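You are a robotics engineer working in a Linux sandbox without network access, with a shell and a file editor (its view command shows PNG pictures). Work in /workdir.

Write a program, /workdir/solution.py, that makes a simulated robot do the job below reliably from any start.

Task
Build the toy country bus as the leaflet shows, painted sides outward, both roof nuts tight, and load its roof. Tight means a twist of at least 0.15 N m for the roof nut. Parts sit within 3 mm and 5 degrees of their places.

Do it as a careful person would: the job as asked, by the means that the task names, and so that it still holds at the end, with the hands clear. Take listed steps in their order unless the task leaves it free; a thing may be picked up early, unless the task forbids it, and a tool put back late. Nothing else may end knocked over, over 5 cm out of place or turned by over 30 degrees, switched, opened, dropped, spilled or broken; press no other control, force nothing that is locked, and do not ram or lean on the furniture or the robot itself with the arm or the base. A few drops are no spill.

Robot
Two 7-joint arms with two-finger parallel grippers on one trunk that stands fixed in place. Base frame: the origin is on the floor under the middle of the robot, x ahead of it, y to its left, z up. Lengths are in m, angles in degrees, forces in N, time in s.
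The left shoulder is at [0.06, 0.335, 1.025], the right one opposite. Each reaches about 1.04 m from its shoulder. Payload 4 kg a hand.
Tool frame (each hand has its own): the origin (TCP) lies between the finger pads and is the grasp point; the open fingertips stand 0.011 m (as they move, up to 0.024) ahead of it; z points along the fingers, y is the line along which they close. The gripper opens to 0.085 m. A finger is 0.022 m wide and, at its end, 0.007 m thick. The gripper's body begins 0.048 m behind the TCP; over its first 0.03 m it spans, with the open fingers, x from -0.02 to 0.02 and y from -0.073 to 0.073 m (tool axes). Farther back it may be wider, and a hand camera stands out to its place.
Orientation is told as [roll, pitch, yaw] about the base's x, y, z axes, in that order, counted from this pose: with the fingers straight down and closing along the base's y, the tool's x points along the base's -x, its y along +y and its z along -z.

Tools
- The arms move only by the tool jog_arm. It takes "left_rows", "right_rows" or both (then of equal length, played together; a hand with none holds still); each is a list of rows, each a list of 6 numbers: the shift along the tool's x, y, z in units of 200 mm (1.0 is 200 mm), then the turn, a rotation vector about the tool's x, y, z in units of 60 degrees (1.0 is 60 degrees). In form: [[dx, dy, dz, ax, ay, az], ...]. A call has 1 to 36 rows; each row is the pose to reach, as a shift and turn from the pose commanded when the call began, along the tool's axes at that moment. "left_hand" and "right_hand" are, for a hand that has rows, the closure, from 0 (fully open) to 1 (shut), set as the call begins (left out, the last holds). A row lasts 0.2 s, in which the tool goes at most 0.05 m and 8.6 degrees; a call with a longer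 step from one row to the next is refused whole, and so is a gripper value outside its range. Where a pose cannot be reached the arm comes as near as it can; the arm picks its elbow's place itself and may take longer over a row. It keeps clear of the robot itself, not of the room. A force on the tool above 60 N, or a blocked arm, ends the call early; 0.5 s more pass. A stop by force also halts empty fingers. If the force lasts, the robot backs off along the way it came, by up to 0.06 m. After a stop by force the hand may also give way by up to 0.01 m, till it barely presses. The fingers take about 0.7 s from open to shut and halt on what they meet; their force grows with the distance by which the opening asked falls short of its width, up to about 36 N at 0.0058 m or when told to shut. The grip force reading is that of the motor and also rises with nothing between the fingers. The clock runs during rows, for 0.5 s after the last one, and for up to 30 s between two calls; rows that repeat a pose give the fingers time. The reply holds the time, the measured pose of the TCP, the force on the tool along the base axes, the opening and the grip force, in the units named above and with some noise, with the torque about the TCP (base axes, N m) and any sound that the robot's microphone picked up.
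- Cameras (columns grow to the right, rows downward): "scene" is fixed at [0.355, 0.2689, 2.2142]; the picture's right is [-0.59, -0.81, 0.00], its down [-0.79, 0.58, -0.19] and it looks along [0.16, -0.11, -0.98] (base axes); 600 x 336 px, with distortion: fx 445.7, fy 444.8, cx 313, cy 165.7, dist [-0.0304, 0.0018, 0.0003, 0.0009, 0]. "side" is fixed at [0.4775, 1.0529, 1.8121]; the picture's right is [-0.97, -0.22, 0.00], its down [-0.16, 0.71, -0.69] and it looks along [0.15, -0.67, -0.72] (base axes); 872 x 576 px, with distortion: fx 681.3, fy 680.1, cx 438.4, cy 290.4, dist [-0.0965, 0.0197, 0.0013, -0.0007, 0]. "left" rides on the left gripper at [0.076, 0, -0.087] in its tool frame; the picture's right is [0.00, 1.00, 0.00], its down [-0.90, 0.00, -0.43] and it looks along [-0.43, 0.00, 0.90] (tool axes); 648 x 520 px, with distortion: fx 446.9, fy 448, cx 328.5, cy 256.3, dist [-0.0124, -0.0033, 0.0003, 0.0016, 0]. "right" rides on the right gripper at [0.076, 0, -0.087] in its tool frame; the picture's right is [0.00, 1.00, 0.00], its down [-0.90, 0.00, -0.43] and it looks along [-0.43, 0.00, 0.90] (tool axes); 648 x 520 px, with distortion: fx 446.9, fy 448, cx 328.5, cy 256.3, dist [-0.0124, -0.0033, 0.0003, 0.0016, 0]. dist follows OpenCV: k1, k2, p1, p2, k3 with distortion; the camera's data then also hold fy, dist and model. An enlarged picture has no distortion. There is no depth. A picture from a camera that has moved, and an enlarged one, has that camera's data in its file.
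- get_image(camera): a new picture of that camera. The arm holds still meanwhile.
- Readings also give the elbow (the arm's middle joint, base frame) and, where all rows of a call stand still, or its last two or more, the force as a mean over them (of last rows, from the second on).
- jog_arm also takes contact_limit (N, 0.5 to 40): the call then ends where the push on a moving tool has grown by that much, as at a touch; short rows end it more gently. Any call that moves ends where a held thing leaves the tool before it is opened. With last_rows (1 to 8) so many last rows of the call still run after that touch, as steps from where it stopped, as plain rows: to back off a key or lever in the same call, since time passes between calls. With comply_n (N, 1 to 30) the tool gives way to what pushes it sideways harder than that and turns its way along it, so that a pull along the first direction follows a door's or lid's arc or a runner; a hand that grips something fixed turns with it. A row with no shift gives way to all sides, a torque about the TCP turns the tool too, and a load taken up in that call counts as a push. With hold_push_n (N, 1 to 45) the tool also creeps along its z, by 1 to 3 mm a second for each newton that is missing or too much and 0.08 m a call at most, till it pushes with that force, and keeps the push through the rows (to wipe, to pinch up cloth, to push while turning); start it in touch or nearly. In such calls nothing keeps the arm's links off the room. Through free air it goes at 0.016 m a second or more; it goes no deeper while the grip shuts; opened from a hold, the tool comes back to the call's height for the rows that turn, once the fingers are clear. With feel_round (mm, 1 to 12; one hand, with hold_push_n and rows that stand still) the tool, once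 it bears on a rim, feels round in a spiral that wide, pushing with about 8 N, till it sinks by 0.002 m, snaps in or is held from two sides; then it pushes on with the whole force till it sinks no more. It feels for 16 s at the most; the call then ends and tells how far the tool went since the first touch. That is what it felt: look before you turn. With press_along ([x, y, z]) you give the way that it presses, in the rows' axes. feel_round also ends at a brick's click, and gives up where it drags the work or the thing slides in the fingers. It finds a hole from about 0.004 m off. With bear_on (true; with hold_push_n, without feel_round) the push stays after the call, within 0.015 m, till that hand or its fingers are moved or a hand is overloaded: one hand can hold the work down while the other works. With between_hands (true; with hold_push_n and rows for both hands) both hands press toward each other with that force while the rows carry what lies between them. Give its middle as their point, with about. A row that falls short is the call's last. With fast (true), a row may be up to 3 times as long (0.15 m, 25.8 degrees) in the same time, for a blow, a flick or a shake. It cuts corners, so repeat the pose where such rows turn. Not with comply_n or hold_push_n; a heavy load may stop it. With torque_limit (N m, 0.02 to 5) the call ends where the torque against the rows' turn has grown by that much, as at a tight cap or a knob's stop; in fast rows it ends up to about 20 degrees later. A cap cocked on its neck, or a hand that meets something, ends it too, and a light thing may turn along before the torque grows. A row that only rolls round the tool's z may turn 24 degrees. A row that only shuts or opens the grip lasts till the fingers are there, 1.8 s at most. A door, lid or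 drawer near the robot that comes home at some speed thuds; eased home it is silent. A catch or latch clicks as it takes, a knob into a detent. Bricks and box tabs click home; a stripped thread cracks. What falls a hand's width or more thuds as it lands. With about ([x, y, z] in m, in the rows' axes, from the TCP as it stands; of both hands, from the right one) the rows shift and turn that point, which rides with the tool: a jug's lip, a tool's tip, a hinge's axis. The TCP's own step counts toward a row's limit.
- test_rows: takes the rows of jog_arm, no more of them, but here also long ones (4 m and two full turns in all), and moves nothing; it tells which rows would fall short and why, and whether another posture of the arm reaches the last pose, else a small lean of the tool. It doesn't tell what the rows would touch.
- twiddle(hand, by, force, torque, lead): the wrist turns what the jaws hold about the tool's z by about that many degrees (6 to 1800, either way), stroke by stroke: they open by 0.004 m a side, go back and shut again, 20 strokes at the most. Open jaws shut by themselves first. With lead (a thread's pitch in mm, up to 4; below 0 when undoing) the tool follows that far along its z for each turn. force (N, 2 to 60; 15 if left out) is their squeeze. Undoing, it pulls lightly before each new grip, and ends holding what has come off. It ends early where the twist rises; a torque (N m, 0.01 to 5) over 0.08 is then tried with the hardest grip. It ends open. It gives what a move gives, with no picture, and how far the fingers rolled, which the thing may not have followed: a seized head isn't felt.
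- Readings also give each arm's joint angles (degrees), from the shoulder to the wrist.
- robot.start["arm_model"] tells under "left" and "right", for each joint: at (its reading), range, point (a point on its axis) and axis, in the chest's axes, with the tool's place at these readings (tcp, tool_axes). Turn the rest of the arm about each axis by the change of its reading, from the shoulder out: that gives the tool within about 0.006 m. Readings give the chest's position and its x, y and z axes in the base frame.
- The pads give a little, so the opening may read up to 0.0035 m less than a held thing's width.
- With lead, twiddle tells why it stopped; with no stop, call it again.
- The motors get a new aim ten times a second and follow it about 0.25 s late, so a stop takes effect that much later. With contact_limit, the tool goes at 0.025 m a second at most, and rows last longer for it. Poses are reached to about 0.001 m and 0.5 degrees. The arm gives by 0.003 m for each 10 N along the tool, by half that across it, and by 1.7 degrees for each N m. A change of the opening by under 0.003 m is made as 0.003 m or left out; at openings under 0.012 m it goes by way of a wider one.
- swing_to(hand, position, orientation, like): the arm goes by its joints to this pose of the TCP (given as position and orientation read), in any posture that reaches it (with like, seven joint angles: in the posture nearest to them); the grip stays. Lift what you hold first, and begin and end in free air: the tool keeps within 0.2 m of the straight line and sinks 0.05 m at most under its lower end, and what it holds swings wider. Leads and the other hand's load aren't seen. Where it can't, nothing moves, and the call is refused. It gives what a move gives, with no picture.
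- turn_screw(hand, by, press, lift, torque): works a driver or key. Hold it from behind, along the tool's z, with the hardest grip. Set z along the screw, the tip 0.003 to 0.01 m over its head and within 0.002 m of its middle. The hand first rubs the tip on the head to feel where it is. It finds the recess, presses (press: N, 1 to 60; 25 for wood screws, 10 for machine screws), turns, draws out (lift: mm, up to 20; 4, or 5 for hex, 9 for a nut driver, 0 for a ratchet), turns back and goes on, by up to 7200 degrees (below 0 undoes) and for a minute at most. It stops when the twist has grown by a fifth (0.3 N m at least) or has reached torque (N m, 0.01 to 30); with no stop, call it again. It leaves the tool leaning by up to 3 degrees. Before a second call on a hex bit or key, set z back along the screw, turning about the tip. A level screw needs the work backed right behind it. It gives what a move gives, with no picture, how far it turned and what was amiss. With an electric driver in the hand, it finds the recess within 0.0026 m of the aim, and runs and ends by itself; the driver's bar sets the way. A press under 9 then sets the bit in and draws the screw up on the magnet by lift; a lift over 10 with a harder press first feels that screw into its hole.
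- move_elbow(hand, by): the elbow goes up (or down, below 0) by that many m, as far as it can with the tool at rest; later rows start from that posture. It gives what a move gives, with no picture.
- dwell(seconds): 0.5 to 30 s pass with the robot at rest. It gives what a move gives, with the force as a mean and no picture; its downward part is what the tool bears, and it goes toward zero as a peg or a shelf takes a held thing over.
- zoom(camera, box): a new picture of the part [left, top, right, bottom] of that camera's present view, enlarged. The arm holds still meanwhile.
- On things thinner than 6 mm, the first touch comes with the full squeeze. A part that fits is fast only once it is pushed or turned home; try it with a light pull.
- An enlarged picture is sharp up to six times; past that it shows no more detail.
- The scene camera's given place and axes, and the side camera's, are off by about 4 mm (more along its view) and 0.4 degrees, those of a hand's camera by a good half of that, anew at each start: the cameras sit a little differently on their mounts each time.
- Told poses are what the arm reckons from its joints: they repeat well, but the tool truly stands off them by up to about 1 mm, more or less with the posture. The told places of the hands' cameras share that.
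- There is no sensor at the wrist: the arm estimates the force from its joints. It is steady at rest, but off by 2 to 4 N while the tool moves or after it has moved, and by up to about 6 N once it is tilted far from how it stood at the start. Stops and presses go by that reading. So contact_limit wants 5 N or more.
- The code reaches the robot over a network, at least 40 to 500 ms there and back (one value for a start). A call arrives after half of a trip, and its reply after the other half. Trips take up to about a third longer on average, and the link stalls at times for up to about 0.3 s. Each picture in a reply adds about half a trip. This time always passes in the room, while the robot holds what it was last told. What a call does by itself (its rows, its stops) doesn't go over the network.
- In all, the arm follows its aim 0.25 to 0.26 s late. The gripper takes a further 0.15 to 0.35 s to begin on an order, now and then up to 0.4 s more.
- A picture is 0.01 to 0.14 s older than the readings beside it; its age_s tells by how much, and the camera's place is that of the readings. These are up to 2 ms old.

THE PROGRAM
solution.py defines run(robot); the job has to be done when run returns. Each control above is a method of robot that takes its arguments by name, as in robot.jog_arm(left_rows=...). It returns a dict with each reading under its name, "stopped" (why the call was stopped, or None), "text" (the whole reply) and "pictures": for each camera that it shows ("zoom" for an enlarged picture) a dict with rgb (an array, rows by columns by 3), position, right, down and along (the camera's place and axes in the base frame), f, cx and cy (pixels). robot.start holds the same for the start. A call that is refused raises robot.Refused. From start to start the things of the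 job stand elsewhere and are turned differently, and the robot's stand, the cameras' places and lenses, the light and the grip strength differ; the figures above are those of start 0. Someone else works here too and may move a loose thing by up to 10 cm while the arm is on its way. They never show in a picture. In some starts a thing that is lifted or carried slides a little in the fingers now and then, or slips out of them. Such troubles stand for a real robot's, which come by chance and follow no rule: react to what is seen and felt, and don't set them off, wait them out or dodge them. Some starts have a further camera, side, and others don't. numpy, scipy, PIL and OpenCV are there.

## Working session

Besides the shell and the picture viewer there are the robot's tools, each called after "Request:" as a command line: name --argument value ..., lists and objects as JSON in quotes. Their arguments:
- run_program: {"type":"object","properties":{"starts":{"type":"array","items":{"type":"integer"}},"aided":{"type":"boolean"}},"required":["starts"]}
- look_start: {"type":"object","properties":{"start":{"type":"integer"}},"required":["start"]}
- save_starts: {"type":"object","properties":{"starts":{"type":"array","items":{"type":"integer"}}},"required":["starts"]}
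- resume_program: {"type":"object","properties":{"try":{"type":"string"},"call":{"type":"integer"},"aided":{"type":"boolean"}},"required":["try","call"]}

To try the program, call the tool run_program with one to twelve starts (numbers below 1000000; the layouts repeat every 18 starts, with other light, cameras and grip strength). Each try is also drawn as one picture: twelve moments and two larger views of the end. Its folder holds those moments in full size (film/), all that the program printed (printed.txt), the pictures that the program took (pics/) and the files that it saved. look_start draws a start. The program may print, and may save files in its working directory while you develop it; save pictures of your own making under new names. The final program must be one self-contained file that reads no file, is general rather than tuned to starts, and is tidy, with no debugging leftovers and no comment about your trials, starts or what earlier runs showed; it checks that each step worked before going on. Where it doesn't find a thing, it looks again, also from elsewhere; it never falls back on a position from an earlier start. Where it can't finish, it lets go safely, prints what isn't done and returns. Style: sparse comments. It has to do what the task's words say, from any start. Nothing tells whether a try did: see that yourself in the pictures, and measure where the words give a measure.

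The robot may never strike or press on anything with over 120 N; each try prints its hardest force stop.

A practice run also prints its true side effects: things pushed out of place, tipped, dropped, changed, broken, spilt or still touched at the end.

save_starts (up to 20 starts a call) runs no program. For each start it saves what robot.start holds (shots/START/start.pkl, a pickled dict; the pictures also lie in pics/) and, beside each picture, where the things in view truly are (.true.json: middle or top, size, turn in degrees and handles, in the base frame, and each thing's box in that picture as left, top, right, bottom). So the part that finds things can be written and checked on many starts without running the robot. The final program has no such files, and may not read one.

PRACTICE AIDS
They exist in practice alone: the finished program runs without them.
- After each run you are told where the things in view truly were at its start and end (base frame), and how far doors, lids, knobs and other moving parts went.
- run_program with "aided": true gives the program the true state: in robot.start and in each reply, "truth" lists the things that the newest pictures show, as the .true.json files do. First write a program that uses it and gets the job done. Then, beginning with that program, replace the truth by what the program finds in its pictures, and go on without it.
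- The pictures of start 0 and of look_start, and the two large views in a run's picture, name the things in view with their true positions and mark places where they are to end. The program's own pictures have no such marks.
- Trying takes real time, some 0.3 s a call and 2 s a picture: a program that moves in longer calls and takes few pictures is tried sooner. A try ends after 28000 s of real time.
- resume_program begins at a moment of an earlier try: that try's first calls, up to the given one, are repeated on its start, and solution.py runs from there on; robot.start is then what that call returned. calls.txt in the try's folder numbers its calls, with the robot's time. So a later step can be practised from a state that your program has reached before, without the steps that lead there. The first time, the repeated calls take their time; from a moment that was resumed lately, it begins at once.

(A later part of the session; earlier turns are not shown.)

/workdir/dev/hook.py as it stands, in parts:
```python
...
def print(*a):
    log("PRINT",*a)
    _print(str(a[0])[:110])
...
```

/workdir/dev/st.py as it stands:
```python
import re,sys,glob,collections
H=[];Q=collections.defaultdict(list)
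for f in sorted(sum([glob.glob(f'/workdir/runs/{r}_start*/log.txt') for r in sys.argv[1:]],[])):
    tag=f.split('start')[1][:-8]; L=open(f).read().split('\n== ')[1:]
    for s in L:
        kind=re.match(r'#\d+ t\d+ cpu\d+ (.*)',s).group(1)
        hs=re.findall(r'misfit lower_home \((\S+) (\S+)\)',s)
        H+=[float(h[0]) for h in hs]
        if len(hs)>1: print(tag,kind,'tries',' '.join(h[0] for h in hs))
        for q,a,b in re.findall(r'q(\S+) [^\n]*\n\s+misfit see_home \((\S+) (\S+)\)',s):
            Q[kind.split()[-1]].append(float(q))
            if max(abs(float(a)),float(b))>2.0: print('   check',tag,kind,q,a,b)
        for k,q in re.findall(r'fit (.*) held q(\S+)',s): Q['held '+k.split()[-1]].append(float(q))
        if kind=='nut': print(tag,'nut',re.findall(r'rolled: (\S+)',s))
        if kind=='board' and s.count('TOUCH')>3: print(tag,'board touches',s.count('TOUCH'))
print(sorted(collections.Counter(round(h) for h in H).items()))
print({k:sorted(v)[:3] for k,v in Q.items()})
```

Request:
run_program --starts '[510,511,512,513,514,515]'

```text
start 510: the program ran to its end; ended at 1463 s after 661 calls; force stops 0; side effects: none; picture: runs/041_start510/film.png
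truly, at the start (base frame, m): bus chassis middle [0.74, 0.067, 0.769], turned -86.0 degrees; radiator grille middle [0.604, 0.551, 0.761], turned -75.0 degrees; bus bonnet middle [0.585, 0.221, 0.76], turned -92.0 degrees; windscreen frame middle [0.618, 0.41, 0.792], turned -103.0 degrees; bus tailboard middle [0.622, 0.357, 0.792], turned -95.0 degrees; green bus seat middle [0.603, -0.081, 0.765], turned -96.0 degrees; orange bus seat middle [0.592, -0.223, 0.765], turned -62.0 degrees; purple bus seat middle [0.627, -0.159, 0.765], turned -100.0 degrees; teal bus seat middle [0.582, -0.299, 0.765], turned -86.0 degrees; bus side board middle [0.559, 0.076, 0.751], turned -81.0 degrees; bus side board middle [0.632, 0.061, 0.751], turned -90.0 degrees; bus roof middle [0.773, 0.447, 0.751], turned -95.0 degrees; roof crest middle [0.639, 0.295, 0.751], turned -116.0 degrees; bus ladder middle [0.712, -0.406, 0.792], turned -95.0 degrees; toy coffee sack middle [0.707, -0.146, 0.755], turned -90.0 degrees; toy orange load middle [0.705, -0.244, 0.754], turned -86.0 degrees
truly, at the end (base frame, m): bus chassis middle [0.622, -0.028, 0.769], turned -90.0 degrees; radiator grille middle [0.622, 0.136, 0.811], turned -90.0 degrees; bus bonnet middle [0.621, 0.095, 0.81], turned -90.0 degrees; windscreen frame middle [0.621, 0.055, 0.842], turned -90.0 degrees; bus tailboard middle [0.623, -0.15, 0.842], turned -90.0 degrees; green bus seat middle [0.622, 0.018, 0.815], turned -89.0 degrees; orange bus seat middle [0.622, -0.024, 0.815], turned -90.0 degrees; purple bus seat middle [0.622, -0.065, 0.815], turned -90.0 degrees; teal bus seat middle [0.623, -0.108, 0.815], turned -89.0 degrees; bus side board middle [0.577, -0.046, 0.801], turned -90.0 degrees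; bus side board middle [0.667, -0.046, 0.801], turned 90.0 degrees; bus roof middle [0.622, -0.039, 0.889], turned -89.0 degrees; roof crest middle [0.62, 0.082, 0.898], turned -89.0 degrees; bus ladder middle [0.649, -0.183, 0.842], turned -89.0 degrees; toy coffee sack middle [0.6, 0.006, 0.902], turned -89.0 degrees; toy orange load middle [0.643, 0.006, 0.901], turned -89.0 degrees
Trouble: the crest is not where it was.
The bus is built and loaded.

start 511: the program ran to its end; ended at 1511 s after 710 calls; force stops 0; side effects: none; picture: runs/041_start511/film.png
truly, at the start (base frame, m): bus chassis middle [0.767, 0.062, 0.769], turned -94.0 degrees; radiator grille middle [0.596, 0.548, 0.761], turned -104.0 degrees; bus bonnet middle [0.613, 0.217, 0.76], turned -79.0 degrees; windscreen frame middle [0.601, 0.428, 0.792], turned -80.0 degrees; bus tailboard middle [0.623, 0.345, 0.792], turned -80.0 degrees; green bus seat middle [0.624, -0.087, 0.765], turned -106.0 degrees; orange bus seat middle [0.577, -0.24, 0.765], turned -84.0 degrees; purple bus seat middle [0.587, -0.178, 0.765], turned -65.0 degrees; teal bus seat middle [0.592, -0.288, 0.765], turned -86.0 degrees; bus side board middle [0.582, 0.045, 0.751], turned -87.0 degrees; bus side board middle [0.632, 0.054, 0.751], turned -99.0 degrees; bus roof middle [0.768, 0.412, 0.751], turned -100.0 degrees; roof crest middle [0.604, 0.294, 0.751], turned -71.0 degrees; bus ladder middle [0.6, -0.356, 0.792], turned -104.0 degrees; toy coffee sack middle [0.681, -0.158, 0.755], turned -88.0 degrees; toy orange load middle [0.692, -0.235, 0.754], turned -98.0 degrees
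truly, at the end (base frame, m): bus chassis middle [0.621, -0.028, 0.769], turned -90.0 degrees; radiator grille middle [0.621, 0.136, 0.811], turned -90.0 degrees; bus bonnet middle [0.621, 0.094, 0.81], turned -91.0 degrees; windscreen frame middle [0.621, 0.055, 0.842], turned -91.0 degrees; bus tailboard middle [0.622, -0.15, 0.842], turned -91.0 degrees; green bus seat middle [0.621, 0.017, 0.815], turned -90.0 degrees; orange bus seat middle [0.621, -0.025, 0.815], turned -90.0 degrees; purple bus seat middle [0.621, -0.067, 0.815], turned -90.0 degrees; teal bus seat middle [0.622, -0.108, 0.815], turned -90.0 degrees; bus side board middle [0.576, -0.047, 0.801], turned -90.0 degrees; bus side board middle [0.666, -0.047, 0.801], turned 90.0 degrees; bus roof middle [0.621, -0.039, 0.889], turned -89.0 degrees; roof crest middle [0.62, 0.083, 0.898], turned -89.0 degrees; bus ladder middle [0.648, -0.184, 0.842], turned -90.0 degrees; toy coffee sack middle [0.598, 0.006, 0.902], turned -89.0 degrees; toy orange load middle [0.642, 0.007, 0.901], turned -89.0 degrees
Trouble: the sack is not where it was.
Trouble: the right arm was stopped: stopped in row 1 (right hand): the held thing left the tool; the commanded
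The bus is built and loaded.

start 512: the program ran to its end; ended at 1832 s after 782 calls; force stops 0; side effects: none; picture: runs/041_start512/film.png
truly, at the start (base frame, m): bus chassis middle [0.75, 0.08, 0.769], turned -95.0 degrees; radiator grille middle [0.667, 0.502, 0.761], turned -108.0 degrees; bus bonnet middle [0.609, 0.213, 0.76], turned -96.0 degrees; windscreen frame middle [0.654, 0.433, 0.792], turned -106.0 degrees; bus tailboard middle [0.675, 0.364, 0.792], turned -89.0 degrees; green bus seat middle [0.578, -0.1, 0.765], turned -83.0 degrees; orange bus seat middle [0.606, -0.225, 0.765], turned -81.0 degrees; purple bus seat middle [0.627, -0.167, 0.765], turned -92.0 degrees; teal bus seat middle [0.577, -0.284, 0.765], turned -94.0 degrees; bus side board middle [0.594, 0.04, 0.751], turned -90.0 degrees; bus side board middle [0.632, 0.067, 0.751], turned -93.0 degrees; bus roof middle [0.814, 0.412, 0.751], turned -84.0 degrees; roof crest middle [0.661, 0.285, 0.751], turned -99.0 degrees; bus ladder middle [0.585, -0.374, 0.792], turned -81.0 degrees; toy coffee sack middle [0.707, -0.154, 0.755], turned -92.0 degrees; toy orange load middle [0.703, -0.289, 0.754], turned -106.0 degrees
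truly, at the end (base frame, m): bus chassis middle [0.619, -0.026, 0.769], turned -90.0 degrees; radiator grille middle [0.618, 0.138, 0.811], turned -89.0 degrees; bus bonnet middle [0.618, 0.096, 0.81], turned -91.0 degrees; windscreen frame middle [0.619, 0.057, 0.842], turned -90.0 degrees; bus tailboard middle [0.62, -0.148, 0.842], turned -90.0 degrees; green bus seat middle [0.619, 0.02, 0.815], turned -90.0 degrees; orange bus seat middle [0.619, -0.022, 0.815], turned -90.0 degrees; purple bus seat middle [0.619, -0.064, 0.815], turned -90.0 degrees; teal bus seat middle [0.62, -0.106, 0.815], turned -90.0 degrees; bus side board middle [0.664, -0.044, 0.801], turned 90.0 degrees; bus side board middle [0.574, -0.045, 0.801], turned -90.0 degrees; bus roof middle [0.619, -0.038, 0.889], turned -89.0 degrees; roof crest middle [0.617, 0.083, 0.898], turned -89.0 degrees; bus ladder middle [0.646, -0.181, 0.842], turned -89.0 degrees; toy coffee sack middle [0.597, 0.007, 0.902], turned -89.0 degrees; toy orange load middle [0.641, 0.008, 0.901], turned -88.0 degrees
Trouble: the bus is not seen under the hand.
Trouble: the board did not stay as it was laid.
Trouble: the board stands on its head.
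The bus is built and loaded.

start 513: the program ran to its end; ended at 1468 s after 658 calls; force stops 0; side effects: none; picture: runs/041_start513/film.png
truly, at the start (base frame, m): bus chassis middle [0.736, 0.064, 0.769], turned -86.0 degrees; radiator grille middle [0.59, 0.526, 0.761], turned -98.0 degrees; bus bonnet middle [0.587, 0.212, 0.76], turned -107.0 degrees; windscreen frame middle [0.588, 0.459, 0.792], turned -86.0 degrees; bus tailboard middle [0.592, 0.388, 0.792], turned -96.0 degrees; green bus seat middle [0.599, -0.091, 0.765], turned -91.0 degrees; orange bus seat middle [0.619, -0.219, 0.765], turned -105.0 degrees; purple bus seat middle [0.589, -0.149, 0.765], turned -60.0 degrees; teal bus seat middle [0.625, -0.298, 0.765], turned -85.0 degrees; bus side board middle [0.566, 0.061, 0.751], turned -86.0 degrees; bus side board middle [0.625, 0.052, 0.751], turned -92.0 degrees; bus roof middle [0.763, 0.409, 0.751], turned -79.0 degrees; roof crest middle [0.591, 0.336, 0.751], turned -87.0 degrees; bus ladder middle [0.598, -0.386, 0.792], turned -69.0 degrees; toy coffee sack middle [0.716, -0.153, 0.755], turned -98.0 degrees; toy orange load middle [0.703, -0.249, 0.754], turned -93.0 degrees
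truly, at the end (base frame, m): bus chassis middle [0.617, -0.026, 0.769], turned -90.0 degrees; radiator grille middle [0.617, 0.138, 0.811], turned -90.0 degrees; bus bonnet middle [0.617, 0.096, 0.81], turned -91.0 degrees; windscreen frame middle [0.617, 0.056, 0.842], turned -90.0 degrees; bus tailboard middle [0.618, -0.148, 0.842], turned -90.0 degrees; green bus seat middle [0.617, 0.02, 0.815], turned -90.0 degrees; orange bus seat middle [0.617, -0.023, 0.815], turned -90.0 degrees; purple bus seat middle [0.618, -0.064, 0.815], turned -90.0 degrees; teal bus seat middle [0.618, -0.106, 0.815], turned -90.0 degrees; bus side board middle [0.572, -0.045, 0.801], turned -90.0 degrees; bus side board middle [0.662, -0.044, 0.801], turned 90.0 degrees; bus roof middle [0.618, -0.038, 0.889], turned -89.0 degrees; roof crest middle [0.616, 0.084, 0.898], turned -89.0 degrees; bus ladder middle [0.644, -0.181, 0.842], turned -90.0 degrees; toy coffee sack middle [0.595, 0.007, 0.902], turned -89.0 degrees; toy orange load middle [0.639, 0.008, 0.901], turned -89.0 degrees
The bus is built and loaded.

start 514: the program ran to its end; ended at 1595 s after 676 calls; force stops 0; side effects: none; picture: runs/041_start514/film.png
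truly, at the start (base frame, m): bus chassis middle [0.738, 0.086, 0.769], turned -94.0 degrees; radiator grille middle [0.604, 0.54, 0.761], turned -98.0 degrees; bus bonnet middle [0.599, 0.233, 0.76], turned -98.0 degrees; windscreen frame middle [0.609, 0.453, 0.792], turned -81.0 degrees; bus tailboard middle [0.606, 0.387, 0.792], turned -96.0 degrees; green bus seat middle [0.591, -0.095, 0.765], turned -90.0 degrees; orange bus seat middle [0.61, -0.215, 0.765], turned -98.0 degrees; purple bus seat middle [0.619, -0.149, 0.765], turned -94.0 degrees; teal bus seat middle [0.582, -0.271, 0.765], turned -103.0 degrees; bus side board middle [0.566, 0.047, 0.751], turned -92.0 degrees; bus side board middle [0.622, 0.034, 0.751], turned -97.0 degrees; bus roof middle [0.752, 0.413, 0.751], turned -91.0 degrees; roof crest middle [0.615, 0.327, 0.751], turned -113.0 degrees; bus ladder middle [0.655, -0.39, 0.792], turned -117.0 degrees; toy coffee sack middle [0.705, -0.133, 0.755], turned -62.0 degrees; toy orange load middle [0.708, -0.219, 0.754], turned -102.0 degrees
truly, at the end (base frame, m): bus chassis middle [0.62, -0.027, 0.769], turned -90.0 degrees; radiator grille middle [0.621, 0.137, 0.811], turned -90.0 degrees; bus bonnet middle [0.621, 0.096, 0.81], turned -90.0 degrees; windscreen frame middle [0.62, 0.056, 0.842], turned -91.0 degrees; bus tailboard middle [0.62, -0.149, 0.842], turned -91.0 degrees; green bus seat middle [0.621, 0.019, 0.815], turned -90.0 degrees; orange bus seat middle [0.62, -0.023, 0.815], turned -90.0 degrees; purple bus seat middle [0.62, -0.065, 0.815], turned -90.0 degrees; teal bus seat middle [0.62, -0.107, 0.815], turned -90.0 degrees; bus side board middle [0.665, -0.045, 0.801], turned 90.0 degrees; bus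 side board middle [0.575, -0.046, 0.801], turned -90.0 degrees; bus roof middle [0.62, -0.039, 0.889], turned -90.0 degrees; roof crest middle [0.619, 0.082, 0.898], turned -90.0 degrees; bus ladder middle [0.647, -0.183, 0.842], turned -90.0 degrees; toy coffee sack middle [0.598, 0.007, 0.902], turned -89.0 degrees; toy orange load middle [0.642, 0.007, 0.901], turned -90.0 degrees
Trouble: the board is not where it was.
The bus is built and loaded.

start 515: the program ran to its end; ended at 1456 s after 672 calls; force stops 0; side effects: none; picture: runs/041_start515/film.png
truly, at the start (base frame, m): bus chassis middle [0.755, 0.089, 0.769], turned -91.0 degrees; radiator grille middle [0.606, 0.548, 0.761], turned -98.0 degrees; bus bonnet middle [0.634, 0.206, 0.76], turned -82.0 degrees; windscreen frame middle [0.597, 0.443, 0.792], turned -90.0 degrees; bus tailboard middle [0.622, 0.4, 0.792], turned -86.0 degrees; green bus seat middle [0.599, -0.09, 0.765], turned -75.0 degrees; orange bus seat middle [0.593, -0.232, 0.765], turned -93.0 degrees; purple bus seat middle [0.598, -0.174, 0.765], turned -94.0 degrees; teal bus seat middle [0.584, -0.295, 0.765], turned -102.0 degrees; bus side board middle [0.551, 0.119, 0.751], turned -90.0 degrees; bus side board middle [0.599, 0.053, 0.751], turned -85.0 degrees; bus roof middle [0.759, 0.439, 0.751], turned -86.0 degrees; roof crest middle [0.623, 0.293, 0.751], turned -115.0 degrees; bus ladder middle [0.609, -0.378, 0.792], turned -74.0 degrees; toy coffee sack middle [0.694, -0.174, 0.755], turned -79.0 degrees; toy orange load middle [0.692, -0.277, 0.754], turned -91.0 degrees
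truly, at the end (base frame, m): bus chassis middle [0.619, -0.023, 0.769], turned -90.0 degrees; radiator grille middle [0.62, 0.141, 0.811], turned -90.0 degrees; bus bonnet middle [0.619, 0.099, 0.81], turned -91.0 degrees; windscreen frame middle [0.619, 0.06, 0.842], turned -91.0 degrees; bus tailboard middle [0.619, -0.145, 0.842], turned -91.0 degrees; green bus seat middle [0.619, 0.022, 0.815], turned -90.0 degrees; orange bus seat middle [0.619, -0.02, 0.815], turned -90.0 degrees; purple bus seat middle [0.619, -0.061, 0.815], turned -90.0 degrees; teal bus seat middle [0.619, -0.103, 0.815], turned -90.0 degrees; bus side board middle [0.574, -0.042, 0.801], turned -90.0 degrees; bus side board middle [0.664, -0.041, 0.801], turned 90.0 degrees; bus roof middle [0.619, -0.035, 0.889], turned -89.0 degrees; roof crest middle [0.618, 0.087, 0.898], turned -90.0 degrees; bus ladder middle [0.645, -0.178, 0.842], turned -90.0 degrees; toy coffee sack middle [0.597, 0.011, 0.902], turned -89.0 degrees; toy orange load middle [0.64, 0.011, 0.901], turned -89.0 degrees
Trouble: the left arm was stopped: stopped in row 5 (left hand): the held thing left the tool; the commanded p
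The bus is built and loaded.
```

```bash
cd /workdir/dev; python3 st.py 041; cd ../runs/041_start512; n=$(grep -n "not seen under" log.txt | head -1 | cut -d: -f1); sed -n "$((n-16)),$((n+110))p" log.txt | grep -v "has_moved.*False" | cut -c1-200
```

```text
510 nut ['970.0', '720.0', '490.0', '1.0']
510 nut ['820.0', '900.0', '464.0', '2.0']
511 nut ['790.0', '900.0', '489.0', '2.0']
511 nut []
511 nut ['820.0', '720.0', '644.0', '2.0']
512 bonnet tries 7.6 1.3
512 board touches 5
512 nut ['790.0', '720.0', '669.0', '2.0']
512 nut ['820.0', '720.0', '644.0', '1.0']
513 teal seat tries 7.6 1.1
513 nut ['820.0', '720.0', '644.0', '2.0']
513 nut ['820.0', '720.0', '644.0', '1.0']
513 wheel tries 8.2 8.4 1.5
513 sack tries 6.6 1.3
514 bonnet tries 7.7 1.4
514 tailboard tries 7.3 1.0
514 green seat tries 6.6 7.3 8.5 1.7
514 nut ['790.0', '720.0', '670.0', '1.0']
514 nut ['820.0', '720.0', '644.0', '2.0']
515 nut ['940.0', '900.0', '336.0', '2.0']
515 nut ['820.0', '900.0', '464.0', '1.0']
[(0, 10), (1, 67), (2, 19), (7, 4), (8, 6)]
{'bonnet': [0.95, 0.96, 0.97], 'held bonnet': [0.92, 0.92, 0.93], 'grille': [0.87, 0.88, 0.89], 'held grille': [0.81, 0.83, 0.86], 'tailboard': [0.96, 0.97, 0.97], 'held tailboard': [0.88, 0.92, 0.92], 'windscreen': [0.92, 0.93, 0.93], 'held windscreen': [0.88, 0.89, 0.9], 'seat': [0.85, 0.86, 0.9], 'held board': [0.34, 0.34, 0.34], 'held seat': [0.78, 0.84, 0.85], 'board': [0.94, 0.95, 0.96], 'held sack': [0.91, 0.91, 0.91], 'roof': [0.91, 0.92, 0.93], 'held roof': [0.9, 0.91, 0.91], 'nut': [0.84, 0.86, 0.87], 'held nut': [0.91, 0.92, 0.93], 'ladder': [0.93, 0.94, 0.95], 'held ladder': [0.89, 0.9, 0.91], 'crest': [0.95, 0.97, 0.97], 'held crest': [0.9, 0.9, 0.9], 'wheel': [0.93, 0.94, 0.95], 'held wheel': [0.9, 0.91, 0.91], 'churn': [0.84, 0.84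, 0.89], 'held churn': [0.73, 0.74, 0.75], 'suitcase': [0.98, 0.98, 0.98], 'held suitcase': [0.94, 0.94, 0.94], 'oranges': [0.94, 0.94, 0.95], 'held oranges': [0.95, 0.95, 0.95], 'sack': [0.91, 0.91, 0.96]}
   #359 fit board held q0.34 (0.3 0.0 -0.1)(0.1 0.0 0.3) e124
   #359 fit board held q0.38 (-0.0 -14.6 0.4)(-58.9 -0.2 0.3) e48
   #359 fit board held q0.34 (0.3 0.0 -0.1)(0.1 0.0 0.3) e124
   #359 fit board held q0.34 (0.3 0.0 -0.1)(0.1 0.0 0.3) e124
   #359 fit board held q0.34 (0.3 0.0 -0.1)(0.1 0.0 0.3) e124
   #359 fit board held q0.34 (0.3 0.0 -0.1)(0.1 0.0 0.3) e124
   #359 fit board held q0.34 (0.3 0.0 -0.1)(0.1 0.0 0.3) e124
   #359 fit board held q0.34 (0.3 0.0 -0.1)(0.1 0.0 0.3) e124
   #359 fit board held q0.34 (0.3 0.0 -0.1)(0.1 0.0 0.3) e124
   #359 fit board held q0.58 (0.1 7.8 21.7)(35.6 0.1 -0.1) e38
   #359 fit board held q0.62 (-0.4 9.5 11.3)(49.0 -0.2 0.3) e20
   #359 fit board held q0.70 (-0.3 9.3 12.8)(61.5 0.0 -0.0) e21
   #359 fit board held q0.34 (0.3 0.0 -0.1)(0.1 0.0 0.3) e124
   #359 fit board held q0.34 (0.3 0.0 -0.1)(0.1 0.0 0.3) e124
   #359 fit board held q0.34 (0.3 0.0 -0.1)(0.1 0.0 0.3) e124
   #359 fit chassis q0.62 (-0.3 0.1 0.8)(-0.0 0.0 0.1) e212
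PRINT Trouble: the bus is not seen under the hand.
   #361 fit board held q0.73 (-0.6 7.0 12.0)(61.0 -0.1 0.3) e21
   #365 fit board held q0.57 (-0.3 1.7 21.1)(61.7 -0.1 -0.1) e26
   #365 fit board held q0.35 (-0.0 0.1 -0.1)(0.1 0.0 -0.1) e122
   #365 fit board held q0.35 (-0.0 0.1 -0.1)(0.1 0.0 -0.1) e122
   #365 fit board held q0.35 (-0.0 0.1 -0.1)(0.1 0.0 -0.1) e122
   #365 fit board held q0.35 (-0.0 0.1 -0.1)(0.1 0.0 -0.1) e122
   #365 fit board held q0.35 (-0.0 0.1 -0.1)(0.1 0.0 -0.1) e122
   #365 fit board held q0.35 (-0.0 0.1 -0.1)(0.1 0.0 -0.1) e122
   #365 fit board held q0.40 (-0.6 -5.3 17.3)(32.4 -0.3 0.3) e58
   #365 fit board held q0.48 (-0.4 1.1 14.1)(48.0 -0.0 -0.0) e20
   #365 fit board held q0.57 (-0.3 1.7 21.1)(61.7 -0.1 -0.1) e26
   #365 fit board held q0.41 (-0.9 0.6 14.6)(70.6 -0.5 0.1) e68
   #365 fit board held q0.35 (-0.0 0.1 -0.1)(0.1 0.0 -0.1) e122
   #365 fit board held q0.35 (-0.0 0.1 -0.1)(0.1 0.0 -0.1) e122
   #365 fit board held q0.35 (-0.0 0.1 -0.1)(0.1 0.0 -0.1) e122
   #365 fit board held q0.35 (-0.0 0.1 -0.1)(0.1 0.0 -0.1) e122
   #365 fit board held q0.35 (-0.0 0.1 -0.1)(0.1 0.0 -0.1) e122
   #365 fit board held q0.35 (-0.0 0.1 -0.1)(0.1 0.0 -0.1) e122
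   #365 fit board held q0.35 (-0.0 0.1 -0.1)(0.1 0.0 -0.1) e122
   #370 fit board q0.62 (1.1 -1.7 -0.4)(0.0 0.0 0.1) e20
PRINT Trouble: the board did not stay as it was laid.
== #370 t617 cpu113 review board
   #379 fit chassis q0.94 (-1.0 0.3 -0.2)(-0.0 -0.0 -0.1) e3523
 #379 REFIND board
  search board 0.38(540.0 287.2)-82 0.38(539.9 287.3)-82 0.31(541.7 275.4)-82
  free m2.45 (555.4 290.7 746.0) (-0.00 1.00 0.00) 98 next ['1.21(623.4 51.4 769.5)', '0.98(579.6 -73.4 842.1)']
  free m2.45 (554.9 287.7 746.0) (-0.00 1.00 -0.00) 98 next []
   #389 fit chassis q0.85 (-0.5 -1.7 -0.6)(-0.1 -0.0 0.2) e171
  refound (554.9 287.7 746.0) (-0.00 1.00 -0.00) 98
== #389 t689 cpu163 board
 #389 t689 take board m-3.1 left w22 o34 at (5.0 22.5 11.0) yaw 278>150 lean (-24.8 -3.4) ease 143 75 from (544.0 286.2) to (609.2 485.2) up (-0.00 1.00 -0.00)>(1.00 0.00 0.00) lean2 (-32.3 -56.4)
   #392 fit board q0.99 (0.3 1.0 -0.4)(0.0 0.0 -0.1) e149
   #396 gripped 22.0 (-0.6 0.0 0.6)(0.0 0.1 0.0)
     #398 J left [-86, 78, -68, 113, 3, 5, 87] elbow [0.08, 0.74, 1.11] [0.58, 0.49, 0.86] [-1, 65, 150]
     #399 J left [-86, 79, -68, 113, 4, 5, 87] elbow [0.08, 0.74, 1.11] [0.58, 0.49, 0.85] [-1, 65, 150]
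   #400 fit board held q0.97 (0.1 -0.4 -0.1)(0.1 0.3 0.0) e139
     #401 J left [-86, 81, -67, 113, 4, 5, 88] elbow [0.08, 0.74, 1.1] [0.58, 0.49, 0.84] [0, 65, 150]
   #402 jog_arm | stopped in row 4 (left hand): TOUCH [[-1.3, 1.4, -0.4]]
     #402 J left [-86, 82, -67, 112, 5, 4, 88] elbow [0.08, 0.74, 1.09] [0.58, 0.49, 0.84] [0, 65, 150]
     #403 J left [-86, 82, -67, 113, 5, 4, 88] elbow [0.08, 0.74, 1.09] [0.58, 0.49, 0.84] [0, 65, 150]
     #404 J left [-91, 80, -68, 114, 5, 8, 88] elbow [0.04, 0.74, 1.11] [0.56, 0.5, 0.85] [0, 65, 150]
   #405 fit board q1.00 (-0.9 -0.2 -0.0)(0.0 -0.0 0.0) e149
 #405 t749 take board m-0.8 left w12 o24 at (83.0 0.0 31.0) yaw 240>90 lean (52.1 -29.7) ease 87 158 from (608.0 485.1) to (603.7 475.6) up (1.00 -0.00 -0.00)>(0.00 0.00 1.00) lean2 (30.0 0.1)
     #406 J left [-94, 67, -75, 114, 0, 15, 80] elbow [0.03, 0.71, 1.2] [0.56, 0.5, 0.95] [0, 65, 150]
     #407 J left [58, 48, 60, 114, 47, 24, -117] elbow [0.24, 0.07, 1.3] [0.58, 0.43, 0.95] [0, 60, -120]
     #408 J left [57, 51, 60, 115, 47, 21, -119] elbow [0.25, 0.06, 1.29] [0.58, 0.43, 0.93] [0, 60, -120]
   #409 fit board q0.99 (0.3 0.1 -0.2)(0.1 0.1 -0.1) e163
     #410 J left [57, 47, 60, 115, 47, 24, -116] elbow [0.24, 0.07, 1.31] [0.58, 0.43, 0.95] [0, 60, -120]
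     #411 J left [53, 48, 61, 113, 48, 21, -115] elbow [0.26, 0.08, 1.3] [0.59, 0.46, 0.95] [0, 60, -120]
     #412 J left [53, 49, 61, 113, 48, 20, -116] elbow [0.26, 0.08, 1.3] [0.59, 0.46, 0.95] [0, 60, -120]
     #413 J left [53, 55, 61, 114, 46, 16, -119] elbow [0.28, 0.06, 1.26] [0.59, 0.46, 0.92] [0, 60, -120]
     #414 J left [53, 55, 62, 114, 46, 16, -119] elbow [0.28, 0.06, 1.26] [0.59, 0.46, 0.92] [0, 60, -120]
   #414 gripped 12.0 (-0.2 0.0 -0.1)(0.0 0.0 0.0)
     #415 J left [53, 52, 61, 114, 47, 18, -117] elbow [0.27, 0.07, 1.28] [0.59, 0.46, 0.93] [0, 60, -120]
   #418 fit board held q0.96 (0.1 0.3 -0.4)(-0.5 0.1 -0.1) e65
   #420 jog_arm | stopped in row 5 (left hand): TOUCH [[1.3, 1.0, 2.3]]
   #423 fit board q0.99 (0.5 0.0 -0.1)(0.0 0.0 -0.2) e157
     #426 J left [35, 30, 46, 118, 9, 18, -117] elbow [0.24, 0.21, 1.39] [0.53, 0.45, 0.9] [29, 15, -64]
  mark not cream 1.21
  hole shade 0.24
PRINT Trouble: the board stands on its head.
== #427 t788 cpu186 review board
   #436 fit chassis q0.81 (-0.4 1.6 -0.7)(-0.0 0.0 0.1) e47
 #436 REFIND board
  search board 2.28(603.7 474.8)-90 2.28(603.7 474.8)-90 2.01(603.7 458.6)-90
  free m2.45 (603.7 474.8 751.0) (-0.00 0.00 1.00) -90 next ['1.17(623.2 109.8 832.4)', '1.07(593.6 231.0 851.0)']
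     #441 J left [39, 38, 54, 121, -30, 11, -83] elbow [0.27, 0.17, 1.35] [0.54, 0.44, 0.87] [31, 14, -64]
  free m2.60 (603.7 474.4 751.0) (-0.00 0.00 1.00) -90 next []
   #445 fit chassis q0.00 (0.0 0.0 0.0)(0.0 0.0 0.0) e0
  mark not cream 1.4
  hole shade 0.23
  refound (603.7 474.4 751.0) (-0.00 0.00 -1.00) 90
```

```bash
cd /workdir/runs; for s in 511 514 515; do echo "--- $s"; grep -E "PRINT|refound|REFIND| take |SHOVE" 041_start$s/log.txt | grep -B1 -A4 "Trouble" | cut -c1-170; done
```

```text
--- 511
 #265 t401 take sack m4.0 right w34 o46 at (0.0 0.0 32.5) yaw 92>105 lean (0.0 0.0) ease 75 159 from (681.6 -158.4) to (614.8 -270.4)
PRINT Trouble: the sack is not where it was.
 #281 REFIND sack
  refound (637.7 -99.8 755.2) (-0.00 0.00 1.00) -81
 #290 t468 take sack m4.0 right w34 o46 at (0.0 0.0 34.5) yaw 279>285 lean (0.0 0.0) ease 97 111 from (637.7 -99.8) to (614.8 -270.4)
 #306 t498 take wheel m2.3 right w44 o56 at (0.0 0.0 25.5) yaw 240>225 lean (8.7 -5.0) ease 38 26 from (759.7 -160.2) to (566.4 221.6)
--
 #461 t918 take nut m0.3 right w25 o37 at (-5.0 0.0 28.5) yaw 210>241 lean (10.0 -17.3) ease 33 148 from (843.8 -211.1) to (686.8 -294.4)
PRINT Trouble: the right arm was stopped: stopped in row 1 (right hand): the held thing left the tool; the commanded pose is now the measured one.
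 #483 REFIND nut
  refound (843.5 -212.0 746.0) (0.00 -0.00 1.00) 15
 #492 t997 take nut m0.0 right w25 o33 at (-2.5 0.0 29.5) yaw 195>90 lean (3.8 -14.5) ease 12 85 from (843.5 -212.0) to (686.8 -294.4)
 #507 t1034 take nut m2.3 right w25 o37 at (0.0 0.0 26.5) yaw 271>120 lean (0.0 -0.0) ease 93 92 from (686.9 -294.1) to (622.2 -149.8)
--- 514
 #126 t242 take board m4.0 left w12 o24 at (0.0 0.0 28.5) yaw 268>266 lean (0.0 0.0) ease 53 129 from (565.8 46.6) to (638.4 475.1)
PRINT Trouble: the board is not where it was.
 #138 REFIND board
  refound (588.4 131.0 751.0) (-0.00 0.00 1.00) -93
 #146 t306 take board m4.0 left w12 o24 at (0.0 0.0 27.5) yaw 267>266 lean (-0.0 -0.0) ease 79 129 from (588.4 131.0) to (638.4 475.1)
 #161 t344 take board m3.5 left w12 o20 at (0.0 0.0 33.5) yaw 263>266 lean (-0.0 -0.0) ease 72 182 from (621.3 33.4) to (578.3 487.0)
--- 515
 #148 t254 take board m4.0 left w12 o24 at (0.0 0.0 29.5) yaw 275>280 lean (-0.0 -0.0) ease 37 144 from (597.8 52.8) to (566.5 453.1)
PRINT Trouble: the left arm was stopped: stopped in row 5 (left hand): the held thing left the tool; the commanded pose is now the measured one.
 #169 REFIND board
  refound (569.0 176.9 745.9) (-0.00 1.00 0.00) -82
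 #177 t327 take board m-2.8 left w22 o34 at (-5.0 22.5 11.0) yaw 278>250 lean (-24.8 -3.5) ease 102 124 from (579.9 178.4) to (672.9 449.2) up (-0.00 1.00 0.00)>(-1.00 0.
 #193 t380 take board m-0.2 left w12 o24 at (-83.0 0.0 31.0) yaw 160>280 lean (-20.6 -56.2) ease 72 65 from (673.2 449.3) to (662.5 453.0) up (-1.00 -0.00 0.00)>(0.00 0.0
```

```bash
cd /workdir/runs/041_start512; grep -n -E "#3(4[0-9]|5[0-9]) " log.txt | cut -c1-200 | head -50; ls pics | grep -E "^3[4-7]"; python3 - <<'E'
import cv2,glob,numpy as np
fs=sorted(f for f in glob.glob('pics/*.png') if 345<=int(f.split('/')[1].split('_')[0])<=370)
print(fs)
ims=[cv2.putText(cv2.resize(cv2.imread(f),(432,346)),f[5:-4],(5,18),0,0.6,(0,255,255),2) for f in fs[-9:]]
while len(ims)%3: ims.append(ims[0]*0)
cv2.imwrite('/tmp/s.png',np.vstack([np.hstack(ims[i:i+3]) for i in range(0,len(ims),3)]))
E
```

```text
270:   #341 jog_arm | stopped in row 2 (left hand): TOUCH [[1.7, 1.8, 1.5]]
271:   #343 fit board held q0.97 (0.0 -0.0 0.1)(0.2 0.0 -0.1) e107
272:   #343 fit chassis q0.97 (-0.0 -0.1 0.1)(0.0 0.0 0.0) e395
274:   #345 jog_arm | stopped in row 3 (left hand): TOUCH [[1.1, -0.1, -0.5]]
275:   #347 fit board held q0.99 (0.1 -0.0 0.7)(6.4 0.0 -0.1) e117
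276:   #347 fit chassis q0.96 (0.0 -0.2 -0.2)(0.0 0.0 0.0) e381
278:   #349 jog_arm | stopped in row 2 (left hand): TOUCH [[2.1, 0.4, 1.0]]
279:   #351 jog_arm | stopped in row 6 (left hand): TOUCH [[0.4, 0.2, 1.4]]
280:   #359 fit board held q0.34 (0.3 0.0 -0.1)(0.1 0.0 0.3) e124
281:   #359 fit board held q0.43 (-0.4 -20.6 8.5)(-93.1 -0.6 0.3) e43
282:   #359 fit board held q0.43 (-0.4 -16.6 5.7)(-85.4 -0.6 0.3) e42
283:   #359 fit board held q0.34 (0.3 0.0 -0.1)(0.1 0.0 0.3) e124
284:   #359 fit board held q0.38 (-0.0 -14.6 0.4)(-58.9 -0.2 0.3) e48
285:   #359 fit board held q0.34 (0.3 0.0 -0.1)(0.1 0.0 0.3) e124
286:   #359 fit board held q0.34 (0.3 0.0 -0.1)(0.1 0.0 0.3) e124
287:   #359 fit board held q0.34 (0.3 0.0 -0.1)(0.1 0.0 0.3) e124
288:   #359 fit board held q0.34 (0.3 0.0 -0.1)(0.1 0.0 0.3) e124
289:   #359 fit board held q0.34 (0.3 0.0 -0.1)(0.1 0.0 0.3) e124
290:   #359 fit board held q0.34 (0.3 0.0 -0.1)(0.1 0.0 0.3) e124
291:   #359 fit board held q0.34 (0.3 0.0 -0.1)(0.1 0.0 0.3) e124
292:   #359 fit board held q0.58 (0.1 7.8 21.7)(35.6 0.1 -0.1) e38
293:   #359 fit board held q0.62 (-0.4 9.5 11.3)(49.0 -0.2 0.3) e20
294:   #359 fit board held q0.70 (-0.3 9.3 12.8)(61.5 0.0 -0.0) e21
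295:   #359 fit board held q0.34 (0.3 0.0 -0.1)(0.1 0.0 0.3) e124
296:   #359 fit board held q0.34 (0.3 0.0 -0.1)(0.1 0.0 0.3) e124
297:   #359 fit board held q0.34 (0.3 0.0 -0.1)(0.1 0.0 0.3) e124
298:   #359 fit chassis q0.62 (-0.3 0.1 0.8)(-0.0 0.0 0.1) e212
346_left.json
346_left.png
349_left.json
349_left.png
351_left.json
351_left.png
360_left.json
360_left.png
363_left.json
363_left.png
369_left.json
369_left.png
377_left.json
377_left.png
['pics/346_left.png', 'pics/349_left.png', 'pics/351_left.png', 'pics/360_left.png', 'pics/363_left.png', 'pics/369_left.png']
```

View /tmp/s.png

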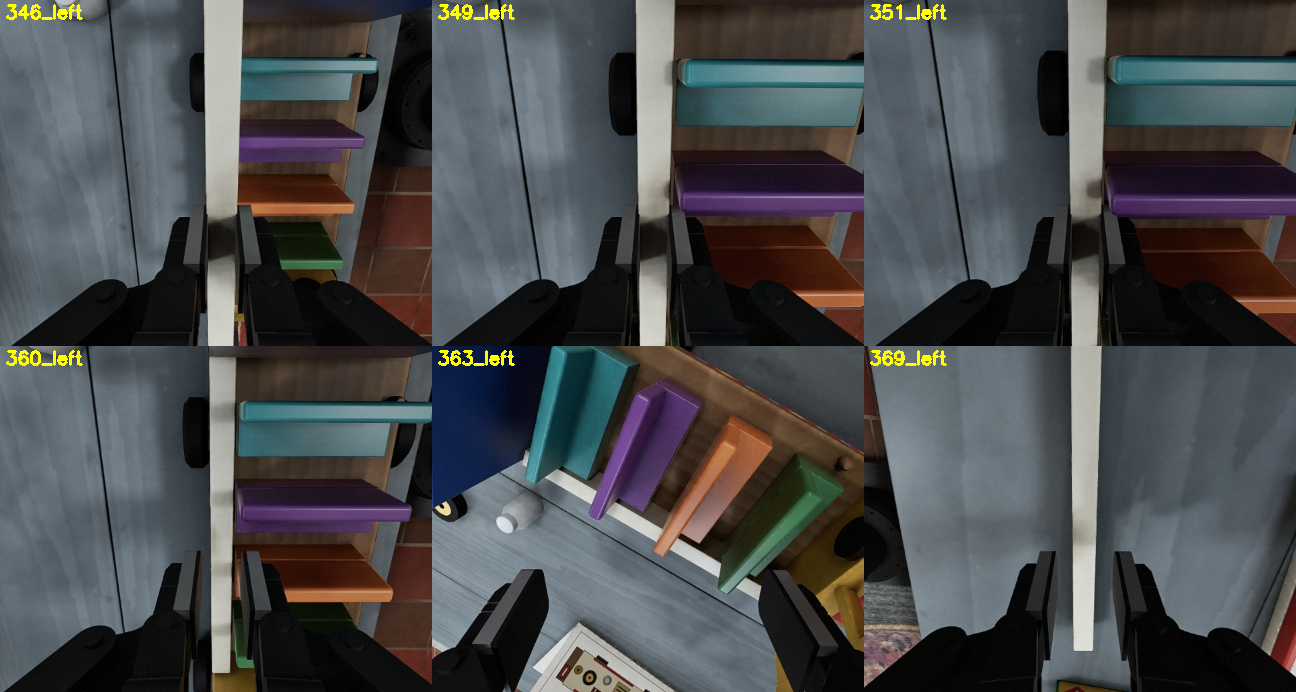

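```bash
cd /workdir/runs/041_start512; sed -n 255,282p log.txt | cut -c1-200; python3 - <<'E'
import cv2,glob,numpy as np
fs=sorted(f for f in glob.glob('fits/*board.jpg') if 336<=int(f.split('/')[1].split('_')[0])<=370)
print(fs)
ims=[cv2.putText(cv2.resize(cv2.imread(f),(432,346)),f[5:-4],(5,18),0,0.6,(0,255,255),2) for f in fs[-9:]]
while len(ims)%3: ims.append(ims[0]*0)
cv2.imwrite('/tmp/s.png',np.vstack([np.hstack(ims[i:i+3]) for i in range(0,len(ims),3)]))
E
```

```text
     misfit see_home (-0.1 0.6)
   #322 fit chassis q0.92 (0.4 -0.2 0.4)(0.0 -0.0 0.0) e662
   #322 fit board q0.99 (0.1 0.3 -0.3)(0.1 0.2 -0.0) e95
     misfit see_home (-0.1 0.3)
== #322 t549 cpu108 board
 #322 t549 take board m2.8 left w12 o24 at (5.0 0.0 35.5) yaw 275>270 lean (0.0 -0.0) ease 146 24 from (627.6 439.5) to (574.5 -44.2)
   #327 fit board q0.95 (-0.1 -0.1 -0.1)(-0.0 -0.0 -0.0) e139
   #331 gripped 12.0 (0.2 0.0 0.9)(0.0 -0.2 0.0)
   #335 fit board held q0.97 (0.0 -0.0 -0.1)(0.0 0.0 -0.1) e107
   #335 fit chassis q0.96 (0.1 -0.8 0.1)(0.0 0.0 -0.1) e401
     misfit line_up (91.5 1.2)
   #337 jog_arm | stopped in row 2 (left hand): TOUCH [[0.9, -0.1, 0.1]]
   #339 fit board held q0.98 (0.0 -0.0 0.1)(0.2 0.0 -0.1) e107
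   #339 fit chassis q0.96 (-0.3 0.2 -0.2)(0.0 0.0 -0.0) e402
     misfit line_up (93.8 1.2)
   #341 jog_arm | stopped in row 2 (left hand): TOUCH [[1.7, 1.8, 1.5]]
   #343 fit board held q0.97 (0.0 -0.0 0.1)(0.2 0.0 -0.1) e107
   #343 fit chassis q0.97 (-0.0 -0.1 0.1)(0.0 0.0 0.0) e395
     misfit line_up (92.2 0.8)
   #345 jog_arm | stopped in row 3 (left hand): TOUCH [[1.1, -0.1, -0.5]]
   #347 fit board held q0.99 (0.1 -0.0 0.7)(6.4 0.0 -0.1) e117
   #347 fit chassis q0.96 (0.0 -0.2 -0.2)(0.0 0.0 0.0) e381
     misfit line_up (95.3 1.2)
   #349 jog_arm | stopped in row 2 (left hand): TOUCH [[2.1, 0.4, 1.0]]
   #351 jog_arm | stopped in row 6 (left hand): TOUCH [[0.4, 0.2, 1.4]]
   #359 fit board held q0.34 (0.3 0.0 -0.1)(0.1 0.0 0.3) e124
   #359 fit board held q0.43 (-0.4 -20.6 8.5)(-93.1 -0.6 0.3) e43
   #359 fit board held q0.43 (-0.4 -16.6 5.7)(-85.4 -0.6 0.3) e42
['fits/0339_board.jpg', 'fits/0343_board.jpg', 'fits/0347_board.jpg', 'fits/0359_board.jpg', 'fits/0361_board.jpg', 'fits/0365_board.jpg', 'fits/0370_board.jpg']
```

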